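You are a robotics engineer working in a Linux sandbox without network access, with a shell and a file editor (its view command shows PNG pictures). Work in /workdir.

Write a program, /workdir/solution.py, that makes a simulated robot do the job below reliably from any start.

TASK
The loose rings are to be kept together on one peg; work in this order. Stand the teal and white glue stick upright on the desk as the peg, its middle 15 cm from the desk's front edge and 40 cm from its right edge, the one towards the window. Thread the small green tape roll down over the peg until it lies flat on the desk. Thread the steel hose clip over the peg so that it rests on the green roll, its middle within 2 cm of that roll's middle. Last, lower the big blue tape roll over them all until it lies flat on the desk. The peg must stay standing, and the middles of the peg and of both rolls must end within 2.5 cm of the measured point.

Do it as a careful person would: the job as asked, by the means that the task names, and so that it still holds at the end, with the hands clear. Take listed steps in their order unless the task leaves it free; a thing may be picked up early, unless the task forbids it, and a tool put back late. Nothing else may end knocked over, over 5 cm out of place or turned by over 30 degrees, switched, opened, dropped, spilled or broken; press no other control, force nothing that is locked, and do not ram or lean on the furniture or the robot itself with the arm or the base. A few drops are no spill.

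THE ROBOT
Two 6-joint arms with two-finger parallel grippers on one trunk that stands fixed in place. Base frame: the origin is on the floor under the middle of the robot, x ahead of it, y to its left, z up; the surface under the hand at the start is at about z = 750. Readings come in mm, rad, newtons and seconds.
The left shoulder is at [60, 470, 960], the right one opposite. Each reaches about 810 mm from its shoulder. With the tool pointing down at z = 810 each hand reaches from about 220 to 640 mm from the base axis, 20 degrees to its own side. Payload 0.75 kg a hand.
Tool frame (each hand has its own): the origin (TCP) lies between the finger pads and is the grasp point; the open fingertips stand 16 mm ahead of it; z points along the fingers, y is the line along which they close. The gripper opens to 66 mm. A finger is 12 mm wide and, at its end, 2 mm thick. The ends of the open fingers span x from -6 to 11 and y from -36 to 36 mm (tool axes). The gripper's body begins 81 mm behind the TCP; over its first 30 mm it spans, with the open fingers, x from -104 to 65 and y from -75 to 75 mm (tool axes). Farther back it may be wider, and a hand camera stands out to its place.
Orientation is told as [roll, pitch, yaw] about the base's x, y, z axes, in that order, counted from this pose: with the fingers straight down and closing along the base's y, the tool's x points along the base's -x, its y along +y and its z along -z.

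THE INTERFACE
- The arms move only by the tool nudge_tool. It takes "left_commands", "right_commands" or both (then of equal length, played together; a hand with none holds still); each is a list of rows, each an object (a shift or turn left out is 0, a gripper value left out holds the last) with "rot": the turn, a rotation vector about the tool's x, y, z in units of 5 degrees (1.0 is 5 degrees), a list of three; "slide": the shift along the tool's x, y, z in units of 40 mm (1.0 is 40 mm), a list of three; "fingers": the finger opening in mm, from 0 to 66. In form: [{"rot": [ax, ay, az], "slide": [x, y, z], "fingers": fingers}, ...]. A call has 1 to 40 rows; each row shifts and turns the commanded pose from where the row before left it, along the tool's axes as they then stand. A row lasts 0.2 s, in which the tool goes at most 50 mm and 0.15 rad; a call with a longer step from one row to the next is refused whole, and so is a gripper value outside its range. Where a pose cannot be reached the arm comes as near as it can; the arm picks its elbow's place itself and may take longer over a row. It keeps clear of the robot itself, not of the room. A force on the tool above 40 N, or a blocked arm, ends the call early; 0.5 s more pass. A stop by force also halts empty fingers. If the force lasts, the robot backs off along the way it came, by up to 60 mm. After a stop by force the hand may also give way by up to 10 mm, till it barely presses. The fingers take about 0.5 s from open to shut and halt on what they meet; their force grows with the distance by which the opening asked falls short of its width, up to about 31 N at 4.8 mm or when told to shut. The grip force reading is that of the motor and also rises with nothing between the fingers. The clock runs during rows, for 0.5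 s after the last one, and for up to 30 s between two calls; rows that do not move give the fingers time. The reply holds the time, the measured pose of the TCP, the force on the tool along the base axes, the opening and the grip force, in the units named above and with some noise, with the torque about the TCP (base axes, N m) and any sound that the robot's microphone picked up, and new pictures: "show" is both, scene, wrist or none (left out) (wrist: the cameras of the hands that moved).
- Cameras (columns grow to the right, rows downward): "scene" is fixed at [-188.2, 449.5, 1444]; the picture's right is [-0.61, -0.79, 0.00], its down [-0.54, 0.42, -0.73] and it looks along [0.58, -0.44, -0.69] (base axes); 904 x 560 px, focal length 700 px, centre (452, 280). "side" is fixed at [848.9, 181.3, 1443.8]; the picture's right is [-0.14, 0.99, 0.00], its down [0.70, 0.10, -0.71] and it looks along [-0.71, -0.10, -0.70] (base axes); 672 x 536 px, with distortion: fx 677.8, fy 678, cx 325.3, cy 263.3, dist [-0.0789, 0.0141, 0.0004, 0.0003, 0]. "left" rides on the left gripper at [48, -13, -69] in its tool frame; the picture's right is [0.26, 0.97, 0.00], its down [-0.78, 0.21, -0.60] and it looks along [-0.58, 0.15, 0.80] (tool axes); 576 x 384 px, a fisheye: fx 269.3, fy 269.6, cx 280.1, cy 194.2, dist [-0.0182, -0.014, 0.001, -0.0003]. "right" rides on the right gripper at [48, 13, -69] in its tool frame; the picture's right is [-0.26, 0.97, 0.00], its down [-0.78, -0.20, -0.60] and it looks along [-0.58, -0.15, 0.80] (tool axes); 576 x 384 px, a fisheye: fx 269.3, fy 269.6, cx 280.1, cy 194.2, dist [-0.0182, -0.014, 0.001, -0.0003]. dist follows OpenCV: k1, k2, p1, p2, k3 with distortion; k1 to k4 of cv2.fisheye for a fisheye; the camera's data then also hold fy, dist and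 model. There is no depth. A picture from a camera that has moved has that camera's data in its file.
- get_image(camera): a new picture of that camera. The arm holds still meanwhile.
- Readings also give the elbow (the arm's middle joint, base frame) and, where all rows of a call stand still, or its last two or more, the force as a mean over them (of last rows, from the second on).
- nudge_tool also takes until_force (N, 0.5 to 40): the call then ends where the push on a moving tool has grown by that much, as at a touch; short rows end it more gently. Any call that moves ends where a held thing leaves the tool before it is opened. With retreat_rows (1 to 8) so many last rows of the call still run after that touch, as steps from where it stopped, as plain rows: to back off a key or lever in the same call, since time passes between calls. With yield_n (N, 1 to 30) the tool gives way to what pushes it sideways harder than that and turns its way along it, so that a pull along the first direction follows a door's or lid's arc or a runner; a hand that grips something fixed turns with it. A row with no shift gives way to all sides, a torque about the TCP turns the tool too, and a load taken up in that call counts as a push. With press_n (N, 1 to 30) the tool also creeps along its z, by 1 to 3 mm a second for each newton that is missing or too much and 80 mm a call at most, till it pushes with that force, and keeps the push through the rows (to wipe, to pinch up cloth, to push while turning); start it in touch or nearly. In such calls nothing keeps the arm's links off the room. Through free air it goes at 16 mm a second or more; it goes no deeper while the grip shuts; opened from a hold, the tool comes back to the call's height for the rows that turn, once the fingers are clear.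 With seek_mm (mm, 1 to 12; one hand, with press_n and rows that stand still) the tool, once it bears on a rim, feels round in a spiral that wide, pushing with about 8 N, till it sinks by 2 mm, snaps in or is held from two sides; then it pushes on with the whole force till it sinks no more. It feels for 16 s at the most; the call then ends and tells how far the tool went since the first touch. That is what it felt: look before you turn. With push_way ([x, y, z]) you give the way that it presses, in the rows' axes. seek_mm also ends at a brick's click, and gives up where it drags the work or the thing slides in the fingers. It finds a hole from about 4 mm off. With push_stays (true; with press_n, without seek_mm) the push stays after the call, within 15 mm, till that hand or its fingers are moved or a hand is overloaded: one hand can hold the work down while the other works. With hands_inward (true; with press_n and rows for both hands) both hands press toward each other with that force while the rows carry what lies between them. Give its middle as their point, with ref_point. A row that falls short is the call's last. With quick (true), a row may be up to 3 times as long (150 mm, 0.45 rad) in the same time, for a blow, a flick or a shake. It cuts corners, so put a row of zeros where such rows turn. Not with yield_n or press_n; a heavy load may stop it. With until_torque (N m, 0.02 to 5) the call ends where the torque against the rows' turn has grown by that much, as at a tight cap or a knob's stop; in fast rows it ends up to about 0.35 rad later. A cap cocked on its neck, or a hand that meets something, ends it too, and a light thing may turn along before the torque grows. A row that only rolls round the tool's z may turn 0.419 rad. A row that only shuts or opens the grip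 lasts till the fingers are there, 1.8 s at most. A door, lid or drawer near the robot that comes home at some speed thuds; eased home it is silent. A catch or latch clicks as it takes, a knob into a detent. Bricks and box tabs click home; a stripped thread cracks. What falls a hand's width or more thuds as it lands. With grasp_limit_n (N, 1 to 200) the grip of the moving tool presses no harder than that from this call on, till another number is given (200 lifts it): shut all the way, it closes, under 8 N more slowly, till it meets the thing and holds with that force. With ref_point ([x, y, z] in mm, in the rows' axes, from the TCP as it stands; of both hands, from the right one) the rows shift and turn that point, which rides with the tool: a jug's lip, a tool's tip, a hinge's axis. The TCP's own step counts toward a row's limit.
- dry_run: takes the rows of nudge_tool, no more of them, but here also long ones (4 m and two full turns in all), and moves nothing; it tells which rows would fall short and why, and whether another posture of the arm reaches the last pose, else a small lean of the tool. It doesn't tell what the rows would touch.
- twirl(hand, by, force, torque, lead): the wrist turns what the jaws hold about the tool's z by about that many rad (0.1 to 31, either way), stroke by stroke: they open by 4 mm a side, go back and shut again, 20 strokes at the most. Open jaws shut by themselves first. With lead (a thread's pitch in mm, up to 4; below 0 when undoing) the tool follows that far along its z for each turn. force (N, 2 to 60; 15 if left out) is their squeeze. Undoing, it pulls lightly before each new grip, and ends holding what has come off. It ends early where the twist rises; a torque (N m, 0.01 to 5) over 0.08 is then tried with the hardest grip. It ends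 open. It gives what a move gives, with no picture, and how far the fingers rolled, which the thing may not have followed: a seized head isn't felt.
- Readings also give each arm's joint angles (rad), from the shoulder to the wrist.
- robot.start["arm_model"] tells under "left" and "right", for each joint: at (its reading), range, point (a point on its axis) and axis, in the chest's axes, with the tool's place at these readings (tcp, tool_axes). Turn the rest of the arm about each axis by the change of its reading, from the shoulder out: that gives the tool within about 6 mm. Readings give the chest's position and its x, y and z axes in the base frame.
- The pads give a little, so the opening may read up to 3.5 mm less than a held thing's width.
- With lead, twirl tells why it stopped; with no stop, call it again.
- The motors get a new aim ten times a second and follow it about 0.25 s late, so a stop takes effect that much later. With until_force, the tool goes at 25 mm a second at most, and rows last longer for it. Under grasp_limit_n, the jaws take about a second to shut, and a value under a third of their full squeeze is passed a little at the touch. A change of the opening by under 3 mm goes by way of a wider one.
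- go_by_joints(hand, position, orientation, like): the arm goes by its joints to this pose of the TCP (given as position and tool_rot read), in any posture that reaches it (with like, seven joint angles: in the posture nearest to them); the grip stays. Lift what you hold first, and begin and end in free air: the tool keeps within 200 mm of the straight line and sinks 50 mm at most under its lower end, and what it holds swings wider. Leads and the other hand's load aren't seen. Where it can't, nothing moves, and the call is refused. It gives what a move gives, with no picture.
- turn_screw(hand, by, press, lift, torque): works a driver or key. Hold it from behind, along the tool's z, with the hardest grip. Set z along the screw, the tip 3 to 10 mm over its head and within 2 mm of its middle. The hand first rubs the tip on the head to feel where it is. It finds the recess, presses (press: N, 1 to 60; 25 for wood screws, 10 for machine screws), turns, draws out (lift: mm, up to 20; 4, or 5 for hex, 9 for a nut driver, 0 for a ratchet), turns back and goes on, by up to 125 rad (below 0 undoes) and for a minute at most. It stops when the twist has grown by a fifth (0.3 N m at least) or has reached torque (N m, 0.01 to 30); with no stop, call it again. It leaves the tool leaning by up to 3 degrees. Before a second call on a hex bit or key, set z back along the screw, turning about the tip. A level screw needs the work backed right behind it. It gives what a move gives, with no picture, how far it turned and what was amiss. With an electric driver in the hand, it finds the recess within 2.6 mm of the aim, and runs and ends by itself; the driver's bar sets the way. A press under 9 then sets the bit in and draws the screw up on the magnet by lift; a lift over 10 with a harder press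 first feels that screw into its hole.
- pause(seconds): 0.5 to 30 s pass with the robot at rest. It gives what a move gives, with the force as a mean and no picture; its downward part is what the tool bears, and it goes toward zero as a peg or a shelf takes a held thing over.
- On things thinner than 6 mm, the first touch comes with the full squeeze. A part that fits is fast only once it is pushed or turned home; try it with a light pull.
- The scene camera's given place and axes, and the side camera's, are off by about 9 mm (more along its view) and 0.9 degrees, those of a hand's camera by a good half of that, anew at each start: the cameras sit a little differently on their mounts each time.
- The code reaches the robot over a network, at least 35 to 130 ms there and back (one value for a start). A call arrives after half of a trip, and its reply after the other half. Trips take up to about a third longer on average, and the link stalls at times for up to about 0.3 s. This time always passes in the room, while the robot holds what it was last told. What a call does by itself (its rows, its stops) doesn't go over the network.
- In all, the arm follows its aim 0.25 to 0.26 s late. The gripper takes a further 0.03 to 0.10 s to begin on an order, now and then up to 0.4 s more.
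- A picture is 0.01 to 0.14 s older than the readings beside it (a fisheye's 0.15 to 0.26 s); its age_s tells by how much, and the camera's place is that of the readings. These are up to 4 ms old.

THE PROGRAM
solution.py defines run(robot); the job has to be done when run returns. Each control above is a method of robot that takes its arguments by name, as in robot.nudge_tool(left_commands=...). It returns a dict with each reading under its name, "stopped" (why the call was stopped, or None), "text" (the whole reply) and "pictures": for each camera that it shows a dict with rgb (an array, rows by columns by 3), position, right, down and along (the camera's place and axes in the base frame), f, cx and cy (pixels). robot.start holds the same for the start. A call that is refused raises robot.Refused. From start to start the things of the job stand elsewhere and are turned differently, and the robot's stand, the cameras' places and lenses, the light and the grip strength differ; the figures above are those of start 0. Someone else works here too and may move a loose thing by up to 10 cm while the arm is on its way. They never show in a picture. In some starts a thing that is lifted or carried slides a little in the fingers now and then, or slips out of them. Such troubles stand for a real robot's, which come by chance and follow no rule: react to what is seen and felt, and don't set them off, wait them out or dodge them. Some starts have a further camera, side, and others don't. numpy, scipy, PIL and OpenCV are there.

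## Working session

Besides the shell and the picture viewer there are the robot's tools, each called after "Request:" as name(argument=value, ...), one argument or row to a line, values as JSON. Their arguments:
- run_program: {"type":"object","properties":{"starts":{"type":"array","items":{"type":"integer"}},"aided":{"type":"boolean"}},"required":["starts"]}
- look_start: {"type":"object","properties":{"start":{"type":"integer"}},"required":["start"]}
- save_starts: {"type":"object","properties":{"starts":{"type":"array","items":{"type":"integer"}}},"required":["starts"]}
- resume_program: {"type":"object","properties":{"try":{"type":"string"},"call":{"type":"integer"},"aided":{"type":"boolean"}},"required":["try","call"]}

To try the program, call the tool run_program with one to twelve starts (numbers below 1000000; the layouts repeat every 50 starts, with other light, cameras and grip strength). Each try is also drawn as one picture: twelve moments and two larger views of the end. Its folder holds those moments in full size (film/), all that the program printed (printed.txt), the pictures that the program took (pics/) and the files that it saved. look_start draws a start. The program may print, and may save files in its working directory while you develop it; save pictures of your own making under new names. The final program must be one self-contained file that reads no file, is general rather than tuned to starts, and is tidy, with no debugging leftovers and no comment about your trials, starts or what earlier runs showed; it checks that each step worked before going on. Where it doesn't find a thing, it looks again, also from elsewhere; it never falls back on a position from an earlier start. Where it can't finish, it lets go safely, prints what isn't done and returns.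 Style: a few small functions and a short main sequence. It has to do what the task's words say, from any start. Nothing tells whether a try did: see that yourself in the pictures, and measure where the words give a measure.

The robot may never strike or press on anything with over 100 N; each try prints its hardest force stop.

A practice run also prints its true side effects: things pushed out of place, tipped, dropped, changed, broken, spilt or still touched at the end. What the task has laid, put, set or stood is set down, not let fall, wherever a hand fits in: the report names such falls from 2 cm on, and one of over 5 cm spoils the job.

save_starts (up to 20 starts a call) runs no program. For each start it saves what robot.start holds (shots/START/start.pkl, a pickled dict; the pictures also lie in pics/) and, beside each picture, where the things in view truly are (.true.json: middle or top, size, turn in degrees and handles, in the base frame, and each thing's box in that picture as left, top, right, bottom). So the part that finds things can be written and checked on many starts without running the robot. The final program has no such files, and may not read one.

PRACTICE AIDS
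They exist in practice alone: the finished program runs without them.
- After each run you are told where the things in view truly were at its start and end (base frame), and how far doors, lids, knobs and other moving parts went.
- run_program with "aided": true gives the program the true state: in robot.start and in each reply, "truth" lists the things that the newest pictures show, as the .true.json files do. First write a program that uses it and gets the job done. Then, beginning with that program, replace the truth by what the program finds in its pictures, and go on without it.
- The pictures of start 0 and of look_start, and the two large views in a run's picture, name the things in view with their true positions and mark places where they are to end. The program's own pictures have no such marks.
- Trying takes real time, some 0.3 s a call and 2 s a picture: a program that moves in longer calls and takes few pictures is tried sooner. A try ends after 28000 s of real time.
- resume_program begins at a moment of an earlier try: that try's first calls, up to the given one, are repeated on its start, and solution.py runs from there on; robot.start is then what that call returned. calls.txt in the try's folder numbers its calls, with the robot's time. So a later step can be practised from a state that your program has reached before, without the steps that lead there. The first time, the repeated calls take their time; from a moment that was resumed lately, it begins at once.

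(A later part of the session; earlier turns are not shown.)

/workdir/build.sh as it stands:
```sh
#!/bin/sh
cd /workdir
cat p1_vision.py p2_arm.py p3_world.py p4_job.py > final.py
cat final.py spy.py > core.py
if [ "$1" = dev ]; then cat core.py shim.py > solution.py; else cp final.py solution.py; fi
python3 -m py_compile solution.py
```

```bash
cd /workdir; cat p1_vision.py
```

```text
"""Stand the glue stick at the measured point and thread the three rings over it.

Things are found by fitting their outlines to the pictures of the hand cameras. Every sighting
also refines the arms' joint offsets, so that hands and things share one true frame.
Lengths are in mm and angles in rad; yaws and tilts of the tool are in degrees.
"""
from collections import namedtuple
from contextlib import suppress
from itertools import cycle, product

import cv2
import numpy as np
from scipy.spatial.transform import Rotation

DESK_Z = 750.0
GOAL_FROM_CORNER = np.array([150.0, 400.0, 0.0])
FREE_DEPTH = 262.0          # the desk's free strip; equipment stands behind it
EQUIPMENT_HEIGHT = 80.0
BEAM_FRONT, BEAM_TOP = 195.0, 840.0     # the robot's own cross beam
MOST_STEPS = 24
UP = np.array([0.0, 0.0, 1.0])

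# Colour mixes that are higher inside an outline than outside it (ANY: a change of any kind).
GREEN, BLUE, RED, CARD = np.array([[-.55, 1, -.45], [.45, -1, .55], [1, 0, 0], [1, -.3, -.5]])
DESK, DARK, ANY = np.array([[-.8, 0, 1], [0, 0, -1], [0, 0, 0]])
GLARE = 238                 # where a picture is brighter than this, it tells nothing

# One finger in the tool's axes, y counted from its pad: the tip's outline and the whole wedge.
FINGER_TIP = np.array([[14.4, 12.4, -10], [9.3, .4, 16], [-.6, 0, 14.8], [-9.5, 2.4, -10]])
FINGER_WEDGE = np.array([[-1, 0, 16], [9.5, 0, 16], [9.5, 2, 16], [-1, 2, 16],
                         [-16, 0, -45], [27, 0, -45], [27, 22, -45], [-16, 22, -45],
                         [-19, 0, -81], [25, 0, -81], [25, 25, -81], [-19, 25, -81]], float)


class Trouble(Exception):
    """A step did not go as planned and may be tried again."""


class Hopeless(Exception):
    """The job cannot be finished."""


# ---------------------------------------------------------------- geometry

def unit(v):
    return v / (np.linalg.norm(v, axis=-1, keepdims=True) + 1e-12)


def turn(vector):
    return Rotation.from_rotvec(vector).as_matrix()


def rotvec(matrix):
    return Rotation.from_matrix(matrix).as_rotvec()


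def apart(a, b):
    """Distance along the desk."""
    return np.linalg.norm((a - b)[..., :2], axis=-1)


def lattice(*ranges):
    return np.stack(np.meshgrid(*ranges), -1).reshape(-1, len(ranges)).astype(float)


def pose(place, axes=np.eye(3)):
    matrix = np.eye(4)
    matrix[:3, :3], matrix[:3, 3] = axes, place
    return matrix


def carried(frame, points):
    """Points given in a frame, in the axes that the frame is given in."""
    return points @ frame[:3, :3].T + frame[:3, 3]


def within(frame, points):
    """The reverse of carried."""
    return (points - frame[:3, 3]) @ frame[:3, :3]


def shifted(frame, change):
    """A frame moved by change[:3] and turned about its own origin by change[3:], if given."""
    axes = turn(change[3:]) @ frame[:3, :3] if len(change) > 3 else frame[:3, :3]
    return pose(frame[:3, 3] + change[:3], axes)


def difference(to, start):
    """The change that shifted needs to make one frame of the other."""
    return np.r_[to[:3, 3] - start[:3, 3], rotvec(to[:3, :3] @ start[:3, :3].T)]


def twists(points, axes, place):
    """How a frame at a place shifts and turns for each rad about each of some axes."""
    return np.vstack([np.cross(axes, place - points).T, axes.T])


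# ---------------------------------------------------------------- things

# How a thing is held: the finger openings on it, before and after, the height of the pinch over the
# thing's foot and its distance from the axis, and the leans of the tool, best first.
Hold = namedtuple("Hold", "width before after height radius leans")


class Shape:
    """Something with an outline to fit, each part of which has to be borne out by a picture.

    Thin ones show as a bright line instead of an edge; the tolerance is in pixels.
    """
    patches, parts, thin, tolerance = (), [slice(None)], False, 2.5
    frame, known, placed = None, False, False

    @property
    def foot(self):
        return self.frame[:3, 3]

    @property
    def upright(self):
        return self.frame[2, 2] > 0.9


class Desk(Shape):
    """The desk's top. Its frame lies in the front right corner, with x to the back."""
    name, parts, tolerance = "desk", [slice(90), slice(90, None)], 10

    def outline(self, eye):
        front, right = np.linspace([10], [900], 90), np.linspace([10], [250], 30)
        points = np.vstack([front * [0, 1, 0], right * [1, 0, 0]])
        ahead = np.vstack([(front + .1) * [0, 1, 0], (right - .1) * [1, 0, 0]])
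        return points, ahead, np.tile(DESK, (len(points), 1))


class Fingers(Shape):
    """The two fingertips at an opening, in the tool's frame."""

    def __init__(self, opening):
        self.tip = FINGER_TIP + [0, opening / 2, 0]

    def outline(self, eye):
        lines = [(np.linspace(a, b, count + 4)[2:-2] * [1, side, 1], side * unit(a - b) * [1, side, 1])
                 for a, b, count in zip(self.tip, self.tip[1:], (24, 10, 24)) for side in (1, -1)]
        points = np.vstack([line for line, _ in lines])
        return points, np.vstack([line + way / 10 for line, way in lines]), np.tile(DARK, (len(points), 1))


class Thing(Shape):
    """A round thing. Its frame lies in the middle of its foot, with z along its axis.

    contours: (kind, radius, heights, number of points, colour mix);
    patches: (radius, height, colour mix, least value of that mix per unit of brightness).
    """
    yaws = range(0, 360, 10)

    def outline(self, eye):
        """Contour points in the thing's frame, points just ahead of them, and their mixes."""
        eye = eye[..., None, :]
        bearing = np.arctan2(eye[..., 1], eye[..., 0])
        lines, mixes = [], []
        for kind, radius, heights, count, mix in self.contours:
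            t = (np.arange(count) + .5) / count + np.reshape([0, 1e-3], (2,) + (1,) * bearing.ndim)
            graze = np.arccos(radius / np.maximum(np.hypot(eye[..., 0], eye[..., 1]), radius))
            near, far = graze * (1 - 2 * t), -graze - 2 * (np.pi - graze) * t
            above = eye[..., 2] > heights[0]
            angle = {"top": np.where(above, far, -near), "bottom": np.where(above, near, -far),
                     "band": near, "circle": -2 * np.pi * t,
                     "sides": np.where(t < .5, -graze, graze)}[kind] + bearing
            z = heights[0] + (heights[-1] - heights[0]) * (1 - abs(1 - 2 * t)) + 0 * angle
            lines.append(np.stack([radius * np.cos(angle), radius * np.sin(angle), z], -1))
            mixes.append(np.tile(mix, (count, 1)))
        return *np.concatenate(lines, -2), np.vstack(mixes)

    def hides(self, points, eye):
        """Which points this thing hides from the eye."""
        sight = unit(eye - points)
        nearest = ((carried(self.frame, UP * self.height / 2) - points) * sight).sum(1)
        steps = np.maximum(nearest[:, None] + np.arange(-60, 61, 2.5), 3)
        local = within(self.frame, points[:, None] + sight[:, None] * steps[..., None])
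        radius = np.hypot(local[..., 0], local[..., 1])
        return ((radius > self.hole - 1) & (radius < self.radius + 1)
                & (abs(local[..., 2] - self.height / 2) < self.height / 2 + 1)).any(1)

    def clearance(self, points):
        local = within(self.frame, points)
        return np.maximum(np.hypot(local[..., 0], local[..., 1]) - self.radius,
                          abs(local[..., 2] - self.height / 2) - self.height / 2).min(-1)


class Peg(Thing):
    """The glue stick, with its teal cap on top. It is held otherwise when it lies on its side."""
    name, radius, hole, height = "glue stick", 12.5, 0, 97
    contours = [("bottom", 12.6, [0], 8, ANY), ("sides", 12.45, [3, 56], 28, ANY), ("sides", 12.1, [60, 90], 16, ANY),
                ("band", 12.1, [57.8], 12, -RED), ("top", 11.65, [94.5], 10, ANY)]
    patches = [(5, 25, [1, 0, -1], -.4), (5, 78, [-1, 1, 0], .15), (5, 78, [0, 1, -1], -.26)]

    @property
    def hold(self):
        if self.frame is None or self.upright:
            return Hold(24.2, 66, 55, 72, 0, (15, 25, 5, 35))
        return Hold(24.2, 42, 42, 66, 0, (45, -45, 55, -55, 35, -35, 65, -65, 25, -25, 90, -90, 75, -75, 110, -110))


class Clip(Thing):
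    """The hose clip. Its frame's x points at the screw housing, which the fingers must miss."""
    name, radius, hole, height = "hose clip", 21.2, 20, 11
    contours, thin = [("circle", 20.6, [10], 48, RED)], True
    hold, yaws = Hold(42, 62, 56, 10, 0, (15, 5, 25, -5)), [*range(-30, 31, 10), *range(150, 211, 10)]

    def clearance(self, points):
        return np.minimum(super().clearance(points), super().clearance(points - 8 * self.frame[:3, 0]))

    def find_housing(self, view, others):
        angles = np.radians(np.arange(0, 360, 5))
        points = self.foot + np.c_[25 * np.cos(angles), 25 * np.sin(angles), 0 * angles + 10]
        pixels = view.project(points)
        red = view.sample(pixels)[:, 0] * view.shows(pixels)
        for other in others:
            red[other.hides(points, view.eye)] = 0
        smooth = sum(np.roll(red, k) for k in range(-4, 5)) / 9
        axes = turn(UP * angles[smooth.argmax()])
        if smooth.max() > np.median(red) + 40 and axes[:, 0] @ self.frame[:3, 0] < .96:
            self.frame = pose(self.foot, axes)


class Roll(Thing):
    """A roll of tape on a card core."""

    def __init__(self):
        self.contours = [("bottom", self.radius, [0], 24, self.mix), ("top", self.radius, [self.height], 24, self.mix),
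                         ("sides", self.radius, [2, self.height - 2], 6, self.mix),
                         ("circle", self.core, [self.height], 36, CARD), ("band", self.hole, [self.height], 12, -RED)]
        self.patches = [((self.radius + self.core) / 2, self.height, self.mix, self.tint)]


class GreenRoll(Roll):
    """Held across its whole width."""
    name, radius, core, hole, height = "green tape roll", 30.5, 20.6, 16.7, 18.75
    mix, tint, hold = GREEN, .2, Hold(61, 66, 66, 13, 0, (20, 10, 30, 0))


class BlueRoll(Roll):
    """Held by its wall, with one finger inside."""
    name, radius, core, hole, height = "blue tape roll", 56, 41.5, 37.5, 24.9
    mix, tint, hold = BLUE, .03, Hold(18.5, 40, 25, 21, 46.8, (25, 20, 30, 15))


# ---------------------------------------------------------------- pictures

class View:
    """A picture of a hand's fisheye camera, with the camera's frame."""

    def __init__(self, picture, frame):
        self.rgb, self.frame = picture["rgb"].astype(np.float32), frame
        self.focus = np.array([picture["f"], picture["fy"]])
        self.centre = np.array([picture["cx"], picture["cy"]]) - .5
        self.lens = np.r_[picture["dist"][::-1], 1]
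        self.clear = np.zeros(self.rgb.shape[:2], np.float32)
        cv2.circle(self.clear, tuple(int(c) for c in self.centre), int(self.focus[0]), 1, -1)
        self.clear[[0, 1, 2, -3, -2, -1]] = 0
        self.clear[cv2.erode(self.rgb.min(2), np.ones((3, 3))) > GLARE] = 0

    @property
    def eye(self):
        return self.frame[:3, 3]

    def project(self, points):
        local = within(self.frame, points)
        angle = np.arctan2(np.linalg.norm(local[..., :2], axis=-1, keepdims=True), local[..., 2:])
        angle = np.minimum(angle, 1.5)
        return unit(local[..., :2]) * angle * np.polyval(self.lens, angle ** 2) * self.focus + self.centre

    def sample(self, pixels, image=None):
        image = self.rgb if image is None else image
        flat = np.resize(pixels.astype(np.float32), (pixels.size // 2048 + 1, 1024, 2))
        values = cv2.remap(image, flat, None, cv2.INTER_LINEAR, borderMode=cv2.BORDER_REPLICATE)
        return values.reshape(-1, *image.shape[2:])[:pixels.size // 2].reshape(pixels.shape[:-1] + image.shape[2:])

    def shows(self, pixels):
        return self.sample(pixels, self.clear) > .99

    def blank(self, corners):
        """Leave out of account what a convex body covers."""
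        edges = np.linspace(corners[:, None], corners[None], 8).reshape(-1, 3)
        cv2.fillConvexPoly(self.clear, cv2.convexHull(self.project(edges).astype(np.int32)), 0)

    def across(self, points, ahead):
        """The pixels of a contour and its outward normals there."""
        pixels = self.project(points)
        return pixels, unit((self.project(ahead) - pixels)[..., ::-1] * [1, -1])

    def contrast(self, pixels, normals, mixes, thin, gap=1.0):
        """How strongly the picture shows an edge, or a thin bright line, at these pixels."""
        if thin:
            change = self.sample(pixels) - (self.sample(pixels - 2.5 * normals)
                                            + self.sample(pixels + 2.5 * normals)) / 2
        else:
            change = self.sample(pixels - gap * normals) - self.sample(pixels + gap * normals)
        return np.where(mixes.any(-1), (change * mixes).sum(-1), np.linalg.norm(change, axis=-1) * .7)

    def edges(self, pixels, normals, mixes, thin, reach):
        """The offset and the weight of the best edge within reach of each pixel."""
        offsets = np.arange(-reach - .5, reach + .6, .5)
        along = pixels[:, None] + normals[:, None] * offsets[:, None]
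        strength = self.contrast(along, normals[:, None], mixes[:, None], thin)
        best = (strength * np.exp(-.5 * (offsets / (reach + 1)) ** 2))[:, 1:-1].argmax(1) + 1
        before, peak, after = (strength[np.arange(len(best)), best + k] for k in (-1, 0, 1))
        fine = np.clip((before - after) / np.minimum(before - 2 * peak + after, -1e-6), -1, 1) / 4
        return offsets[best] + fine, np.minimum(peak / 20, 1) * (peak > 5) * (peak > np.maximum(before, after) - 1)


def fit_outline(view, thing, frame, spread, others=()):
    """Fit a thing's frame to the picture, near a guess that is known to within a covariance.

    Gives the frame, its covariance, the share of the contour that is in view, and the share of
    that which lies on an edge.
    """
    root, amounts = np.linalg.cholesky(spread), np.zeros(6)
    for reach in np.geomspace(2.5 * thing.tolerance, 2, 5).round():
        now = shifted(frame, root @ amounts)
        local, ahead, mixes = thing.outline(within(now, view.eye))
        pixels, normals = view.across(carried(now, local), carried(now, ahead))
        visible = view.shows(pixels) & normals.any(1)
        for other in others:
            visible &= ~other.hides(carried(now, local), view.eye)
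        offsets, weights = view.edges(pixels, normals, mixes, thing.thin, reach)
        moved = [view.project(carried(shifted(frame, root @ (amounts + e)), local)) for e in np.eye(6) * 1e-3]
        slopes = ((moved - pixels) * normals).sum(-1).T * 1e3
        step = np.zeros(6)
        for scale in np.geomspace(reach, max(reach / 4, .7), 6):
            trust = visible * weights / (1 + ((slopes @ step - offsets) / scale) ** 2) ** 2
            information = slopes.T @ (slopes * trust[:, None]) + np.eye(6)
            step = np.linalg.solve(information, slopes.T @ (trust * offsets) - amounts)
        amounts += step
    allowed = np.maximum(1, 150 / np.linalg.norm(carried(now, local) - view.eye, axis=1))
    matched = visible & (weights > 0) & (abs(slopes @ step - offsets) < allowed)
    share = min((matched[part].sum() + 1) / (visible[part].sum() + 1) for part in thing.parts)
    return shifted(frame, root @ amounts), root @ np.linalg.inv(information) @ root.T, visible.mean(), share


def with_colours(view, thing, feet, axes):
    """Those of these places where the picture shows the thing's colours."""
    circle = np.exp(2j * np.pi * np.arange(8) / 8)
    for radius, height, mix, least in thing.patches:
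        spots = np.c_[radius * circle.real, radius * circle.imag, [height] * 8] @ axes.T
        pixels = view.project(feet[:, None] + spots)
        colours, shown = view.sample(pixels), view.shows(pixels)
        agreeing = ((colours @ mix > least * colours.mean(-1)) & shown).sum(1)
        feet = feet[agreeing >= np.maximum(.6 * shown.sum(1), 2)]
    return feet


def best_place(view, thing, feet, axes):
    """The frame at one of these places whose outline the picture bears out best, and its score."""
    feet = with_colours(view, thing, feet, axes)
    scores = [np.zeros(1)]
    for part in np.array_split(feet, len(feet) // 2000 + 1):
        local, ahead, mixes = thing.outline((view.eye - part) @ axes)
        pixels, normals = view.across(*(part[:, None] + p[..., ::2, :] @ axes.T for p in (local, ahead)))
        shown = view.shows(pixels) & normals.any(-1)
        strength = np.tanh(view.contrast(pixels, normals, mixes[::2], thing.thin, thing.tolerance) / 25)
        scores.append((strength * shown).sum(1) / (shown.sum(1) + 10))
    scores = np.concatenate(scores)
    return (pose(feet[scores.argmax() - 1], axes) if scores.argmax() else None), scores.max()
```

```bash
cd /workdir; cat p2_arm.py p3_world.py
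```

```text
# ---------------------------------------------------------------- arms

JOINTS = [0, 1, 3, 4, 5, 6]
SLACK = np.array([4.5, 37, 13, 4, 5, 4]) * 1e-3    # a joint's aim moves this far before it turns back
NEGLIGIBLE = np.array([1, 2, 2, 3, 3, 6]) * 1e-3
TRAVEL_Z = DESK_Z + 150


def tool_frame(place, yaw, lean=0):
    """The tool pointing down, leaning its fingertips ahead in the direction of its yaw."""
    return pose(place, Rotation.from_euler("ZY", [yaw, 180 - lean], degrees=True).as_matrix())


def stand_off(tool):
    """The frame at the height of travel from which the camera has a good view of where the tool is to be."""
    rise, ahead = max(TRAVEL_Z - tool[2, 3], 0), tool[:3, 2] * [1, 1, 0]
    return shifted(tool, rise * (UP - ahead * (tool[2, 0] < 0)))


def gripper_points(opening):
    """Points on the fingers, the gripper, its camera and the wrist, in the tool's axes."""
    finger = np.vstack([*np.linspace(FINGER_WEDGE[:4], FINGER_WEDGE[4:8], 9),
                        *np.linspace(FINGER_WEDGE[4:8], FINGER_WEDGE[8:], 4)]) + [0, opening / 2, 0]
    return np.vstack([finger, finger * [1, -1, 1],
                      lattice(range(-24, 25, 12), range(-75, 76, 15), [-81]),
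                      lattice([38, 50, 62], range(-24, 25, 12), [-58]),
                      lattice([*range(-104, -30, 15), 65], [-20, 0, 20], [-100]),
                      lattice([-45, 45], [-35, 35], [-150, -220])])


class Hand:
    """An arm with its gripper and camera. Its joints truly stand at angles + offsets."""

    def __init__(self, robot, side):
        self.robot, self.side = robot, side
        model, chest = robot.start["arm_model"][side], np.array(robot.start["chest position"])
        self.zero, self.axes, self.points = (np.array(model[key])[JOINTS] for key in ("at", "axis", "point"))
        self.points += chest
        self.tool = pose(chest + model["tcp"], turn(rotvec(np.transpose(model["tool_axes"]))))
        camera = robot.start["pictures"][side]
        axes = np.transpose([camera[key] for key in ("right", "down", "along")])
        self.mount = np.linalg.solve(self.tool, pose(camera["position"], turn(rotvec(axes))))
        self.offsets, self.calibrated = np.zeros(6), False
        self.load = self.grip = None
        self.read(robot.start)
        self.aim, self.way = self.angles, np.zeros(6)

    @property
    def frame(self):
        return self.chain(self.angles + self.offsets)[0]

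    def chain(self, angles):
        """The tool's frame at these joint angles, with the points and axes of the joints."""
        link, points, axes = np.eye(4), [], []
        spins = turn(unit(self.axes) * (angles - self.zero)[:, None])
        for point, axis, spin in zip(self.points, self.axes, spins):
            points.append(carried(link, point))
            axes.append(link[:3, :3] @ axis)
            link = link @ pose(point - spin @ point, spin)
        return link @ self.tool, np.array(points), np.array(axes)

    def solve(self, target, angles):
        """The joint angles for a frame, from angles near them."""
        for _ in range(12):
            frame, points, axes = self.chain(angles)
            step = np.linalg.solve(twists(points, axes, frame[:3, 3]), difference(target, frame))
            angles = angles + step / max(1, abs(step).max() / .3)
            if abs(step).max() < 1e-4:
                return angles
        raise Trouble(f"the {self.side} arm cannot reach a pose")

    def strain(self, frame):
        """How awkward a frame is for the arm, there and on the way to it; infinite if out of reach."""
        strains = []
        for shift in (0, UP * max(TRAVEL_Z - frame[2, 3], 0), stand_off(frame)[:3, 3] - frame[:3, 3]):
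            arm = carried(frame, within(self.tool, self.points[4])) + shift - self.points[1]
            reach, out = np.linalg.norm(arm), unit(arm * [1, 1, 0])
            if not 230 < reach < 582:
                return np.inf
            droop = np.arccos(reach / 606) - np.arcsin(arm[2] / reach)
            bend = -frame[:3, 2] @ (UP * np.cos(droop) + out * np.sin(droop))
            yaw = np.arccos(np.clip(frame[:3, 1] @ np.cross(UP, out), -1, 1))
            if bend < .3 or yaw > 2.2:
                return np.inf
            strains.append(np.exp((reach - 580) / 20) + np.exp((.3 - bend) / .12) + .25 * yaw ** 2)
        return max(strains)

    def read(self, reply):
        self.angles = np.array(reply[f"{self.side}_joint angles"])[JOINTS]
        self.opening = reply[f"{self.side}_grip_width"]
        return reply

    def play(self, rows):
        reply = self.read(self.robot.nudge_tool(**{f"{self.side}_commands": rows}))
        if reply["stopped"]:
            self.aim, self.way = self.angles, np.zeros(6)
        if self.load and self.opening < self.load.hold.width - 7:
            thing, self.load.frame, self.load = self.load, None, None
            raise Trouble(f"the {thing.name} slipped out of the fingers")
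        if reply["stopped"]:
            raise Trouble(f"the {self.side} arm was stopped: {reply['stopped']}")

    def glide(self, target, pace=20):
        """One straight move at pace mm a row, taking up the slack of each joint that turns back."""
        start, angles, aims, way = self.frame, self.angles, [self.aim], self.way
        change = difference(target, start)
        count = int(max(np.linalg.norm(change[:3]) / pace, np.linalg.norm(change[3:]) / .08)) + 2
        for k in range(1, count + 1):
            step = self.solve(shifted(start, change * k / count), angles + self.offsets) - self.offsets - angles
            reversal = np.where(abs(step) * count > NEGLIGIBLE, np.sign(step) - way, 0)
            aims.append(aims[-1] + step + reversal * SLACK / 2)
            angles, way = angles + step, way + reversal
        frames = [self.chain(aim)[0] for aim in aims]
        steps = [np.linalg.solve(a, b) for a, b in zip(frames, frames[1:])]
        rows = [{"slide": list(step[:3, 3] / 40), "rot": list(np.degrees(rotvec(step[:3, :3])) / 5)} for step in steps]
        self.aim, self.way = aims[-1], way
        for first in range(0, count, 40):
            self.play(rows[first:first + 40])
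        return difference(self.frame, target)[:3]

    def move(self, target, tolerance=1.2):
        """Go slowly to a frame and correct until the readings agree; give up where something is in the way."""
        push = 0
        for _ in range(4):
            error = self.glide(target, 8)
            push += max(error[2] - 1, 0)
            if push > 14:
                raise Trouble(f"something is in the {self.side} hand's way")
            if np.hypot(*error[:2]) < tolerance and abs(error[2]) < 2.5:
                break

    def rise(self):
        for _ in range(3):
            if self.frame[2, 3] < TRAVEL_Z - 6:
                self.glide(shifted(self.frame, UP * (TRAVEL_Z - self.frame[2, 3])), 10)

    def travel(self, target):
        """Go over all things to a frame, or to the place above it."""
        self.rise()
        self.glide(shifted(target, UP * max(TRAVEL_Z - target[2, 3], 0)))

    def fingers(self, opening):
        self.play([{"fingers": opening}])

    def view(self):
        """A new picture, without what the fingers cover. Calibrates the camera's mount on them once."""
        rows = {f"{self.side}_commands": [{"slide": [0, 0, 0]}]}
        view = View(self.read(self.robot.nudge_tool(**rows, show="wrist"))["pictures"][self.side], self.mount)
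        if not self.calibrated:
            self.calibrate(view)
        for side in (1, -1):
            wedge = (FINGER_WEDGE + [0, self.opening / 2, 0]) * [1, side, 1]
            view.blank(wedge[:8])
            view.blank(wedge[4:])
        view.frame = self.frame @ self.mount
        return view

    def calibrate(self, view):
        fingers, across = Fingers(self.opening), np.arange(-16, 16.1, 1.25)
        guess, _ = best_place(view, fingers, lattice(across, across, across[::2]) @ self.mount[:3, :3].T, np.eye(3))
        frame, _, _, matched = fit_outline(view, fingers, guess, np.diag([5, 5, 5, .008, .008, .008]) ** 2)
        if matched > .85:
            self.calibrated, self.mount = True, np.linalg.solve(frame, self.mount)
            view.frame = self.mount


# ---------------------------------------------------------------- what is known

OFFSET_SPREAD = [.02, .02, .02, .05, .05, .05]
SIGHT_NOISE = [.5, .5, .5, .008, .008, .008]
SIGHT_RANGE = 340

# Where the hands look for things: the distances from the desk's front and right edge, and the yaw.
POSTS = [(110, 300, 80), (110, 380, 0), (70, 580, -20), (110, 740, -40), (70, 780, -20), (110, 580, -40),
         (190, 820, 60), (110, 660, 0), (70, 540, 60), (150, 900, 40), (30, 420, 0), (150, 260, 40),
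         (70, 220, 20), (110, 180, -20), (30, 140, 80)]


def lying(heading):
    """The axes of a thing that lies on its side and points that way."""
    return tool_frame(0, heading, 90)[:3, :3]


class World:
    """The desk, the things and the arms' joint offsets, with one covariance for them all."""

    def __init__(self, robot):
        self.hands = self.left, self.right = Hand(robot, "left"), Hand(robot, "right")
        self.things = self.peg, self.green, self.clip, self.blue = Peg(), GreenRoll(), Clip(), BlueRoll()
        self.desk, self.posts = Desk(), cycle(POSTS)
        self.tried = []     # the tool's frames in which a grip has lately come to nothing
        owners = [*self.hands, self.desk, *self.things]
        self.slots = {owner: slice(6 * k, 6 * k + 6) for k, owner in enumerate(owners)}
        self.covariance = np.zeros((6 * len(owners),) * 2)
        self.looked_at = {hand: hand.angles for hand in self.hands}
        for hand in self.hands:
            self.loosen(hand, OFFSET_SPREAD)

    @property
    def goal(self):
        return carried(self.desk.frame, GOAL_FROM_CORNER)

    def others(self, thing):
        return [other for other in self.things if other is not thing and other.frame is not None]

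    def loosen(self, owner, spread):
        self.covariance[self.slots[owner], self.slots[owner]] += np.diag(np.square(spread))

    def put(self, thing, frame, doubt):
        """Forget where a thing was; it is now at a frame, give or take a doubt along the desk."""
        thing.frame = frame
        self.covariance[self.slots[thing]] = self.covariance[:, self.slots[thing]] = 0
        self.loosen(thing, [doubt, doubt, .3, .003, .003, .02 if thing.upright else .1])

    def sight(self, hand, view, thing, least_visible=.15, least_matched=.6):
        """Fit a thing where it is believed to be, and learn from that.

        True if it is there, False if it plainly is not, None if the picture does not tell.
        """
        _, points, axes = hand.chain(hand.angles + hand.offsets)
        slopes = np.zeros((6, len(self.covariance)))
        slopes[:, self.slots[thing]], slopes[:, self.slots[hand]] = np.eye(6), -twists(points, axes, thing.foot)
        ray = np.r_[thing.foot - view.eye, 0, 0, 0] * .008
        spread = slopes @ self.covariance @ slopes.T + np.diag(SIGHT_NOISE) ** 2 + np.outer(ray, ray)
        frame, left, visible, matched = fit_outline(view, thing, thing.frame, spread, self.others(thing))
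        if visible < least_visible or matched < (least_matched if visible > .35 else .75):
            return False if visible > .5 and matched < .3 else None
        gain = self.covariance @ slopes.T @ np.linalg.inv(spread)
        change = gain @ difference(frame, thing.frame)
        self.covariance -= gain @ (spread - left) @ gain.T
        for owner, slot in self.slots.items():
            if owner in self.hands:
                owner.offsets = owner.offsets + change[slot]
            elif owner.frame is not None:
                owner.frame = shifted(owner.frame, change[slot])
        view.frame = hand.frame @ hand.mount
        if thing is self.clip and visible > .8 and thing.foot[2] < DESK_Z + 5:
            thing.find_housing(view, self.others(thing))
        return True

    def follow(self, hand, view):
        """See how the held thing now sits in the fingers, in which it may have slid."""
        thing, axes = hand.load, hand.frame[:3, :3]
        thing.frame = hand.frame @ hand.grip
        slides = lattice(range(-14, 15), [0], range(-14, 15)) @ axes.T
        slid, _ = best_place(view, thing, thing.foot + slides, thing.frame[:3, :3])
        root, least = np.kron(np.eye(2), axes) * [3, 1, 3, .02, .04, .02], .45
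        for guess in [thing.frame] + [slid] * (slid is not None):
            frame, _, visible, matched = fit_outline(view, thing, guess, root @ root.T, self.others(thing))
            if visible > .2 and matched > least:
                thing.frame, hand.grip, least = frame, np.linalg.solve(hand.frame, frame), matched + .1

    def places(self, view, thing):
        """Where a thing might stand in a picture: on the desk, beside the others or nested with them."""
        reach = np.arange(-SIGHT_RANGE, SIGHT_RANGE, 8 if thing is self.desk else 2)
        feet = lattice(reach, reach, [DESK_Z]) + view.eye * [1, 1, 0]
        feet = feet[np.linalg.norm(feet - view.eye, axis=1) < SIGHT_RANGE]
        if thing is self.desk:
            return feet
        depth, along, _ = within(self.desk.frame, feet).T
        feet = feet[(depth > 0) & (depth < FREE_DEPTH + 20) & (along > 0)
                    & (unit(feet - view.eye) @ view.frame[:3, 2] > .5)
                    & (apart(feet, view.eye) > 35 * (thing is self.peg))]
        for other in self.others(thing):
            feet = feet[(apart(feet, other.foot) > other.radius + thing.radius - 8)
                        | (apart(feet, other.foot) < 11) & other.placed | (other is self.clip)]
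            if (thing, other) == (self.clip, self.green):
                feet[apart(feet, other.foot) < 11, 2] += other.height
        return feet

    def search(self, hand, view, thing):
        """Look for a thing anywhere in the picture; a peg that was lost may also lie on its side."""
        feet = self.places(view, thing)
        guesses = [best_place(view, thing, feet, np.eye(3))]
        if thing is self.peg and thing.known:
            guesses += [best_place(view, thing, feet + UP * thing.radius, lying(way)) for way in range(0, 360, 6)]
        frame, score = max(guesses, key=lambda guess: guess[1])
        if score < .3:
            return False
        before = thing.frame, self.covariance.copy()
        self.put(thing, frame, 25)
        if not self.sight(hand, view, thing, .3, .7):
            thing.frame, self.covariance = before
            return False
        if thing is self.green and self.clip in self.others(thing) and apart(self.clip.foot, thing.foot) < 25:
            self.clip.frame = None      # the roll's core can pass for the clip
        thing.known = True
        return True

    def look(self, hand, *wanted):
        """Take a picture and give the things seen in it. Wanted ones and those that have gone are searched for."""
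        view, seen, wanted = hand.view(), [], list(wanted)
        if not hand.calibrated:
            return seen
        self.loosen(hand, .001 + .006 * abs(hand.angles - self.looked_at[hand]))
        self.looked_at[hand] = hand.angles
        if hand.load:
            self.follow(hand, view)
        if self.desk.frame is not None and self.sight(hand, view, self.desk):
            seen.append(self.desk)
        for thing in self.others(hand.load):
            self.loosen(thing, [.2, .2, 0, 0, 0, 0])
            there = self.sight(hand, view, thing) if np.linalg.norm(thing.foot - view.eye) < SIGHT_RANGE else None
            if there:
                seen.append(thing)
            elif there is False:
                thing.frame = None
                wanted += [thing] * (thing not in wanted)
        return seen + [thing for thing in wanted if thing not in seen and self.search(hand, view, thing)]
```

```bash
cd /workdir; cat p4_job.py
```

```text
# ---------------------------------------------------------------- looking around

PARKED = {"left": tool_frame([300, 380, 980], -20), "right": tool_frame([300, -380, 980], 20)}
CORNER_POSTS = [(350, -330, -70), (340, -400, -50), (400, -300, -80), (400, -430, -90)]


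def park(hand):
    if apart(hand.frame[:3, 3], PARKED[hand.side][:3, 3]) > 40:
        hand.travel(PARKED[hand.side])


def visit(world, hand, frame, opening=66):
    """Send an empty hand to a frame, with the other one out of its way."""
    park(world.left if hand is world.right else world.right)
    hand.travel(frame)
    if abs(hand.opening - opening) > 2:
        hand.fingers(opening)


def find_desk(world):
    """Find the desk's corner, and confirm it from another post."""
    for x, y, yaw in CORNER_POSTS * 2:
        visit(world, world.right, tool_frame([x, y, TRAVEL_Z + 20], yaw))
        if world.desk.frame is not None and world.desk in world.look(world.right):
            return
        world.desk.frame = None
        world.look(world.right, world.desk)
    raise Hopeless("the desk's corner was not found")


def find_things(world):
    """Look from one post after the other till no thing is missing."""
    for tries_left in range(2 * len(POSTS), -1, -1):
        missing = [thing for thing in (world.blue, world.green, world.peg, world.clip) if thing.frame is None]
        if not missing:
            return
        if not tries_left:
            raise Hopeless(f"the {missing[0].name} was not found")
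        depth, along, yaw = next(world.posts)
        hand = world.right if along < 480 else world.left
        visit(world, hand, tool_frame(carried(world.desk.frame, np.array([depth, along, TRAVEL_Z - DESK_Z])), yaw))
        world.look(hand, *missing)


def confirm(world, hand, tool, thing):
    """Look at a thing that the hand has left at the tool's frame, from other sides too if need be."""
    for yaw in np.radians([0, 30, -30, 60, -60]):
        turned = shifted(tool, np.r_[0, 0, 0, UP * yaw])
        if yaw == 0 or hand.strain(turned) < np.inf:
            hand.travel(stand_off(turned))
            if thing in world.look(hand, thing):
                return
    thing.frame = None
    raise Trouble(f"the {thing.name} is not where it was put")


# ---------------------------------------------------------------- planning

PINCH = np.array([4.0, 0.0, 10.0])      # the middle of the pads' contact, in the tool's axes

# A way to move a thing: the hand, the tool's frames for taking it and for setting it down, and its new frame.
Way = namedtuple("Way", "hand take give target")


def grips(thing):
    """The tool's frames on a thing, in the thing's frame, each with a cost."""
    hold = thing.hold
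    for rank, lean in enumerate(hold.leans):
        for side in {hold.radius, -hold.radius}:
            yield rank * .15, tool_frame([0, side, hold.height], 0, lean) @ pose(-PINCH)


def best_turn(world, hand, thing, frame, grip, opening, yaws=Thing.yaws):
    """Turn a grip round a thing at a frame; gives the least cost, by room and reach, and the tool's frame."""
    tools = np.array([frame @ pose(0, turn(UP * np.radians(yaw))) @ grip for yaw in yaws])
    points = np.array([carried(tool, gripper_points(opening)) for tool in tools])
    depth, _, height = within(world.desk.frame, points).T
    room = np.array([np.maximum(FREE_DEPTH - depth, height - EQUIPMENT_HEIGHT).min(0),
                     np.maximum(points[..., 0] - BEAM_FRONT, points[..., 2] - BEAM_TOP).min(1),
                     *(other.clearance(points) for other in world.others(thing))])
    costs = np.where((room > 0) & (points[..., 2].min(1) > DESK_Z), 3 * np.exp(-abs(room) / 7), np.inf).sum(0)
    costs += [hand.strain(tool) for tool in tools]
    return costs.min(), tools[costs.argmin()]


def plan(world, hands, thing, targets):
    """The best way to bring a thing to the first of these frames that a hand can bring it to, if any."""
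    takes = []
    for hand, (cost, grip) in product(hands, grips(thing)):
        to_take, take = best_turn(world, hand, thing, thing.frame, grip, thing.hold.before, thing.yaws)
        failures = sum(np.linalg.norm(difference(take, tried) * [1, 1, 1, 150, 150, 150]) < 20 for tried in world.tried)
        if to_take < np.inf:
            takes.append((cost + to_take + failures, hand, grip, take))
    for target in targets:
        best, least = None, np.inf
        for cost, hand, grip, take in takes:
            to_give, give = best_turn(world, hand, thing, target, grip, thing.hold.width)
            cost += to_give + .1 * hand.strain(shifted(take, difference(give, take) / 2))
            if cost < least:
                best, least = Way(hand, take, give, target), cost
        if best:
            return best
    return None


def free_spots(world, thing, hands):
    """Empty places on the desk for a thing, the roomiest and easiest to reach for these hands first."""
    places = lattice(np.arange(thing.radius + 20, FREE_DEPTH - thing.radius - 20, 15), range(100, 900, 15), [0])
    spots = carried(world.desk.frame, places)
    room = apart(spots, world.goal) - (world.green if thing in (world.peg, world.blue) else world.blue).radius
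    for other in world.others(thing):
        room = np.minimum(room, other.clearance(spots[:, None]))
    room -= thing.radius
    reach = np.max([apart(spots, hand.points[1]) for hand in hands], 0)
    order = np.argsort(3 * np.exp(-room / 15) + np.exp((reach - 620) / 30) + 4 * np.exp(-places[:, 0] / 30))
    return spots[order[room[order] > 10]][:80:8]


def stopovers(world, thing):
    """Frames in which to leave a thing for the time being; a lying peg may have to be turned round first."""
    spots = free_spots(world, thing, world.hands)
    yield from (pose(spot) for spot in spots)
    if not thing.upright:
        for heading, spot in product((180, 150, 110, 280, 250, 70), spots):
            target = pose(spot + UP * thing.radius, lying(heading)) @ pose(-UP * thing.height / 2)
            axis = carried(target, np.linspace(0, thing.height)[:, None] * UP)
            room = min(within(world.desk.frame, axis)[:, 0].min() - 40,
                       *(other.clearance(axis) for other in world.others(thing)))
            if room > thing.radius + 10 and target[:3, 2] @ thing.frame[:3, 2] < .95:
                yield target


# ---------------------------------------------------------------- handling

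def pick(world, hand, thing, tool):
    """Come down on a thing with open fingers, looking at each step, grip it and lift it."""
    planned, grip = thing.frame, np.linalg.solve(thing.frame, tool)
    world.tried.append(tool)
    visit(world, hand, stand_off(tool), thing.hold.before)
    for height in (120, 70, 40, 22, 0, None):
        if thing not in world.look(hand, thing):
            thing.frame = None
            raise Trouble(f"the {thing.name} is not where it was")
        moved = difference(thing.frame, planned)
        if np.linalg.norm(moved[:3]) > 12 or np.linalg.norm(moved[3:]) > .35:
            raise Trouble(f"the {thing.name} lies otherwise than planned")
        if height == 120:
            hand.travel(thing.frame @ grip)
        elif height is not None:
            hand.move(shifted(thing.frame @ grip, UP * height), 1.2 + height / 40)
    grip = np.linalg.solve(hand.frame, thing.frame)
    grip[1, 3] = np.sign(grip[1, 3]) * thing.hold.radius
    hand.fingers(0)
    if not -5 < hand.opening - thing.hold.width < 3:
        hand.fingers(thing.hold.before)
        raise Trouble(f"the fingers missed the {thing.name}")
    hand.load, hand.grip, thing.placed = thing, grip, False
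    world.tried.clear()
    world.look(hand)
    hand.rise()


def level(hand, tool, target):
    """A frame near the tool's that has the held thing's foot and axis where a target's are."""
    axes = turn(np.cross((tool @ hand.grip)[:3, 2], target[:3, 2])) @ tool[:3, :3]
    return pose(target[:3, 3] - axes @ hand.grip[:3, 3], axes)


def lower(world, hand, tool, target):
    """Lower the held thing, looking at each step, till it bears on its target."""
    thing = hand.load
    for height in DESK_Z + np.array([106, 88, 60, 38, 24, 10]):
        if target()[2, 3] + 4 < height < (hand.frame @ hand.grip)[2, 3]:
            world.look(hand)
            hand.move(level(hand, tool, shifted(target(), UP * (height - target()[2, 3]))))
    world.look(hand)
    for _ in range(3):
        if hand.glide(level(hand, tool, shifted(target(), -2.5 * UP)), 4)[2] < 3.5:
            break
    world.look(hand)
    if thing.foot[2] > target()[2, 3] + 3.5 or thing.frame[:3, 2] @ target()[:3, 2] < np.cos(.12):
        raise Trouble(f"the {thing.name} does not come to rest")


def place(world, hand, tool, target):
    """Carry the held thing to a target, set it down, let go and see that it stays."""
    thing = hand.load
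    hand.travel(tool)
    lower(world, hand, tool, target)
    resting = level(hand, hand.frame, target()) @ hand.grip
    resting[:2, 3] = thing.foot[:2]
    world.put(thing, resting, 2)
    hand.load = None
    hand.fingers(thing.hold.after)
    world.look(hand)
    confirm(world, hand, tool, thing)


def set_aside(world, hand):
    """Put the held thing down on a free spot."""
    thing, grip = hand.load, np.linalg.inv(hand.grip)
    hand.rise()
    for spot in free_spots(world, thing, [hand]):
        cost, tool = best_turn(world, hand, thing, pose(spot), grip, thing.hold.width)
        if cost < np.inf:
            return place(world, hand, tool, lambda: pose(spot))
    raise Hopeless(f"there is no room for the {thing.name}")


# ---------------------------------------------------------------- the job

def seat_of(world, thing):
    """The frame where a thing belongs."""
    if thing is world.peg:
        return pose(world.goal)
    if thing is world.blue:
        return pose(world.green.foot)
    return pose(world.peg.foot + UP * world.green.height * (thing is world.clip))


def things_left(world):
    """The things that are still to be seated, in the task's order."""
    for index, thing in enumerate(world.things):
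        if not thing.placed or thing.frame is None or not thing.upright \
                or np.linalg.norm(thing.foot - seat_of(world, thing)[:3, 3]) > 12:
            return world.things[index:]
    return ()


def advance(world, thing, *later):
    """Bring a thing to its seat, or else clear the way or bring it within the right hand's reach."""
    def seat():
        if things_left(world)[0] is not thing:
            raise Trouble(f"the {things_left(world)[0].name} has left its place")
        return seat_of(world, thing)

    in_way = [ring for ring in later if apart(ring.foot, world.goal) < ring.radius + max(thing.radius, 25) + 10]
    way = None if in_way else plan(world, [world.right], thing, [seat()])
    if way:
        pick(world, way.hand, thing, way.take)
        place(world, way.hand, way.give, seat)
        thing.placed = True
        return
    thing = in_way[-1] if in_way else thing
    way = plan(world, world.hands, thing, stopovers(world, thing))
    if not way:
        raise Hopeless(f"no hand can move the {thing.name}")
    pick(world, way.hand, thing, way.take)
    place(world, way.hand, way.give, lambda: way.target)


def work(world, refused):
    """Take step after step from the state that things are in, till all are seated."""
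    for _ in range(MOST_STEPS):
        try:
            for hand in world.hands:
                if hand.load:
                    set_aside(world, hand)
            find_things(world)
            if not things_left(world):
                return
            advance(world, *things_left(world))
        except (Trouble, refused) as trouble:
            print(f"Trying again: {trouble}.")
    raise Hopeless("too many steps went wrong")


def withdraw(world, refused):
    """Put down what is still held and take the hands away."""
    for hand in world.hands:
        with suppress(Trouble, Hopeless, refused):
            if hand.load:
                set_aside(world, hand)
        with suppress(Trouble, refused):
            if hand.load:
                hand.move(shifted(hand.frame, UP * (DESK_Z - (hand.frame @ hand.grip)[2, 3])))
        with suppress(Trouble, refused):
            if hand.load:
                opening, hand.load = hand.load.hold.after, None
                hand.fingers(opening)
            park(hand)


def run(robot):
    world = World(robot)
    try:
        find_desk(world)
        work(world, robot.Refused)
    except (Hopeless, Trouble, robot.Refused) as trouble:
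        print(f"Giving up: {trouble}.")
    withdraw(world, robot.Refused)
    left = [thing.name for thing in things_left(world)]
    print(f"Not in place: {', '.join(left)}." if left else "The peg stands with all three rings on it.")
```

```bash
cd /workdir; ./build.sh dev; cat spy.py shim.py; cat res.py
```

```text
# development helpers: log every fit, draw overlays
import pickle as _pk, time as _time
np.set_printoptions(precision=1,suppress=True,linewidth=200)
TRUE={'glue stick':'glue stick','green tape roll':'insulating tape','hose clip':'hose clip','blue tape roll':'masking tape'}
class SPY: lines=[]; image=None; truth={}; images=[]; n=0; reply=None; log=[]; echo=False
def say(*a):
    SPY.lines.append(' '.join(str(x) for x in a))
    if SPY.echo: print(SPY.lines[-1])
def true_foot(thing):
    if thing.name=='desk':
        t=SPY.truth.get('teal desk front strip'); return None if t is None else np.array([t['top'][0]-135,t['top'][1]-870,750])
    t=SPY.truth.get(TRUE.get(thing.name))
    if t is None: return None
    if thing.name=='glue stick' and thing.frame is not None and not thing.upright: return np.array(t['centre'])-thing.frame[:3,2]*48.5
    c=np.array([*t['centre'][:2],t['foot_top_z'][0]]) if 'foot_top_z' in t else np.array(t['centre'])
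    if thing.name=='hose clip': a=np.radians(t['yaw']); c=c+3.7*np.array([-np.sin(a),np.cos(a),0])
    return c
_fit,_best,_view,_look=fit_outline,best_place,Hand.view,World.look
def fit_outline(view,thing,frame,spread,others=()):
    r=_fit(view,thing,frame,spread,others); name=getattr(thing,'name','fingers')
    if r[2]>.1:
        d=difference(r[0],frame); say('    fit %-6s vis %.2f match %.2f'%(name[:6],r[2],r[3]),'shift',d[:3],np.degrees(d[3:]))
        p,ah,m=thing.outline(within(r[0],view.eye)); px,n=view.across(carried(r[0],p),carried(r[0],ah)); off,w=view.edges(px,n,m,thing.thin,2)
        if SPY.image is None: SPY.image=cv2.resize(view.rgb[...,::-1].astype(np.uint8),None,fx=2,fy=2,interpolation=cv2.INTER_CUBIC)
        ok=view.shows(px)
        for o in others: ok&=~o.hides(carried(r[0],p),view.eye)
        for q,o,ww in zip(px[ok],off[ok],w[ok]): cv2.circle(SPY.image,tuple(((q+.5)*2-.5).round().astype(int).tolist()),1,(0,255,255) if abs(o)<1 and ww>0 else (0,0,255),-1)
    return r
def best_place(view,thing,feet,axes):
    t=_time.process_time(); r=_best(view,thing,feet,axes)
    if r[1]>0 and axes[2,2]>.5: say('    best %-6s %.2f'%(getattr(thing,'name','fingers')[:6],r[1]),None if r[0] is None else r[0][:3,3],len(feet),'%.1fs'%(_time.process_time()-t))
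    return r
def view(s):
    v=_view(s)
    if SPY.image is None: SPY.image=cv2.resize(v.rgb[...,::-1].astype(np.uint8),None,fx=2,fy=2,interpolation=cv2.INTER_CUBIC)
    return v
def look(s,hand,*wanted):
    SPY.n+=1; SPY.image=None; say('look',SPY.n,hand.side,hand.frame[:3,3],[w.name[:5] for w in wanted])
    seen=_look(s,hand,*wanted); out=[]
    for t in seen:
        c=true_foot(t); out.append('%s %s'%(t.name[:5],t.foot if c is None else 'err'+str(t.foot-c)))
    say('    seen','; '.join(out),'| offsets',np.degrees(hand.offsets))
    cv2.putText(SPY.image,str(SPY.n),(10,40),0,1.3,(255,255,255),2); SPY.images.append(cv2.imencode('.jpg',SPY.image,[1,90])[1])
    return seen
Hand.view,World.look=view,look
def note(reply):
    SPY.truth.update({t['name']:t for t in reply.get('truth',[])}); return reply
import traceback as _tb
class _Robot:
    def __init__(s,r): s.r=r; s.start=note(r.start); s.Refused=r.Refused; s.n=0; SPY.log.append(('start',{},s.strip(r.start)))
    def strip(s,reply):
        c=dict(reply); c['pictures']={k:{a:b for a,b in v.items() if a!='rgb'} for k,v in reply.get('pictures',{}).items()}; c['call']=s.n; return c
    def __getattr__(s,name):
        def call(**k):
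            r=note(getattr(s.r,name)(**k)); s.n+=1; SPY.call=s.n; SPY.log.append((name,k,s.strip(r))); SPY.reply=r
            if r.get('stopped'): say('!!! stopped',r['stopped'])
            extra=[l for l in r['text'].split('\n') if l.split(':')[0] not in r]
            if extra: say('!!! text',extra)
            return r
        return call
def _wrap(owner,name,fmt):
    f=getattr(owner,name) if owner else globals()[name]
    def g(*a,**k):
        if not owner: say('==',name,fmt(a,None),'call',getattr(SPY,'call',0))
        r=f(*a,**k)
        if owner: say('   ',name,fmt(a,r))
        return r
    setattr(owner,name,g) if owner else globals().__setitem__(name,g)
def _yl(T): return '%s yaw %.0f lean %.0f'%(T[:3,3],np.degrees(np.arctan2(-T[0,1],T[1,1])),np.degrees(np.arcsin(-T[2,0])))
_wrap(Hand,'glide',lambda a,r:'%s %s err %s t=%.0f'%(a[0].side,_yl(a[1]),r,SPY.reply['time_s']))
_wrap(Hand,'fingers',lambda a,r:'%s -> %s'%(a[1],a[0].opening))
_wrap(None,'pick',lambda a,r:'%s %s %s'%(a[1].side,a[2].name,_yl(a[3])))
_wrap(None,'place',lambda a,r:'%s %s %s'%(a[1].side,a[1].load.name,_yl(a[2])))
_print=print
def print(*a): say('PRINT',*a); _print(*a)
_run=run
def run(robot):
    try: _run(_Robot(robot))
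    except Exception: say(_tb.format_exc()); _print(_tb.format_exc()[-400:])
    open('out.txt','w').write('\n'.join(SPY.lines)); _pk.dump(SPY.log,open('log.pkl','wb')); _pk.dump(SPY.images,open('overlays.pkl','wb'))
"""Compact summary of dev runs."""
import sys,re,pickle,glob,numpy as np
np.set_printoptions(precision=1,suppress=True,linewidth=200)
for run in sorted(sum([glob.glob('runs/%s*'%a) for a in sys.argv[1:]],[]),key=lambda r:(r[5:8],int(r.split('start')[1]))):
    try: L=open(run+'/out.txt').read().split('\n'); log=pickle.load(open(run+'/log.pkl','rb'))
    except Exception as e: print(run,'no log'); continue
    T={}
    for _,_,r in log: T.update({t['name']:t for t in r.get('truth',[])})
    seq=[]; look=0
    for l in L:
        if l.startswith('look'): look=int(l.split()[1])
        if l.startswith('== pick'): w=l.split(); seq.append(w[2][0].upper()+':'+w[3][:2]+'@%d'%(look+1))
        if l.startswith('PRINT') or l.startswith('!!!') or 'Traceback' in l: seq.append('[%d %s]'%(look,l.replace('PRINT the ','')[:60]))
    s=''
    if 'teal desk front strip' in T:
        g=np.array(T['teal desk front strip']['top'][:2])+[15,-470]
        s=' '.join('%s%s'%(n[:4],np.array(T[n]['centre'][:2])-g) for n in ('glue stick','insulating tape','masking tape') if n in T)
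    print(run[5:],'t=%.0f'%log[-1][2]['time_s'],s,'\n    ',' '.join(seq))
```

Request:
run_program(
  starts=[25],
  aided=true,
)

```text
start 25: the program ran to its end; ended at 471 s after 307 calls; force stops 0; side effects: none; picture: runs/020_start25/film.png
truly, at the start (base frame, mm): glue stick middle [488.0, 171.0, 798.0], turned -21.0 degrees; teal desk front strip top [435.0, 450.0, 750.0], turned -90.0 degrees; insulating tape middle [342.0, 91.0, 759.0], turned 174.0 degrees; hose clip middle [364.0, -63.0, 756.0], turned -147.0 degrees; masking tape middle [427.0, 333.0, 762.0], turned -145.0 degrees; green-spot cap middle [611.0, 61.0, 821.0], turned -40.0 degrees; speed dial middle [596.0, 296.0, 802.0], turned to 90.0 degrees (shut 0.0, open 180.0); green-topped cylinder middle [611.0, 61.0, 789.0], turned -40.0 degrees; rear belt selector middle [596.0, 362.0, 802.0], turned to 0.0 degrees (shut -45.0, open 45.0); mode dial middle [596.0, 231.0, 802.0], turned to 0.0 degrees (shut 0.0, open 60.0); blue-spot cap middle [611.0, 133.0, 821.0], turned -90.0 degrees; front belt selector middle [596.0, 428.0, 802.0], turned to 0.0 degrees (shut -45.0, open 45.0); pass bin middle [645.0, -55.0, 775.0], turned -90.0 degrees; blue-topped cylinder middle [611.0, 133.0, 789.0], turned -90.0 degrees; emergency stop button middle [658.0, 229.0, 819.0], slid to 0.0 (shut 0.0, open 6.0); orange-spot cap middle [679.0, 61.0, 821.0], turned 60.0 degrees
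truly, at the end (base frame, mm): glue stick middle [453.0, -19.0, 798.0], turned -61.0 degrees; teal desk front strip top [435.0, 450.0, 750.0], turned -90.0 degrees; insulating tape middle [452.0, -15.0, 759.0], turned 133.0 degrees; hose clip middle [453.0, -12.0, 775.0], turned 161.0 degrees; masking tape middle [455.0, -20.0, 762.0], turned 177.0 degrees; rear belt selector middle [596.0, 362.0, 802.0], turned to 0.0 degrees (shut -45.0, open 45.0); front belt selector middle [596.0, 428.0, 802.0], turned to 0.0 degrees (shut -45.0, open 45.0); speed dial middle [596.0, 296.0, 802.0], turned to 90.0 degrees (shut 0.0, open 180.0); mode dial middle [596.0, 231.0, 802.0], turned to 0.0 degrees (shut 0.0, open 60.0); power switch middle [659.0, 440.0, 796.0], turned to 11.0 degrees (shut -11.0, open 11.0); jog button middle [659.0, 315.0, 794.0], slid to -0.0 (shut 0.0, open 3.0); reset button middle [659.0, 280.0, 794.0], slid to -0.0 (shut 0.0, open 3.0); emergency stop button middle [658.0, 229.0, 819.0], slid to 0.0 (shut 0.0, open 6.0); speed table note middle [619.0, 529.0, 751.0]; blue-spot cap middle [611.0, 133.0, 821.0], turned -90.0 degrees; blue-topped cylinder middle [611.0, 133.0, 789.0], turned -90.0 degrees
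truly, parts that move: speed dial turns from 0 (shut) to 180 (open) degrees: 90 at the start, 90 to 90 on the way, 90 at the end; rear belt selector turns from -45 (shut) to 45 (open) degrees: 0 at the start, 0 to 0 on the way, 0 at the end; mode dial turns from 0 (shut) to 60 (open) degrees: 0 at the start, 0 to 0 on the way, 0 at the end; front belt selector turns from -45 (shut) to 45 (open) degrees: 0 at the start, 0 to 0 on the way, 0 at the end; emergency stop button slides from 0 (shut) to 6 (open) mm: 0 at the start, 0 to 0 on the way, 0 at the end; power switch turns from -11 (shut) to 11 (open) degrees: 11 at the start, 11 to 11 on the way, 11 at the end; jog button slides from 0 (shut) to 3 (open) mm: -0 at the start, -0 to -0 on the way, -0 at the end; reset button slides from 0 (shut) to 3 (open) mm: -0 at the start, -0 to -0 on the way, -0 at the end
Trying again: the green tape roll lies otherwise than planned.
The peg stands with all three rings on it.
```

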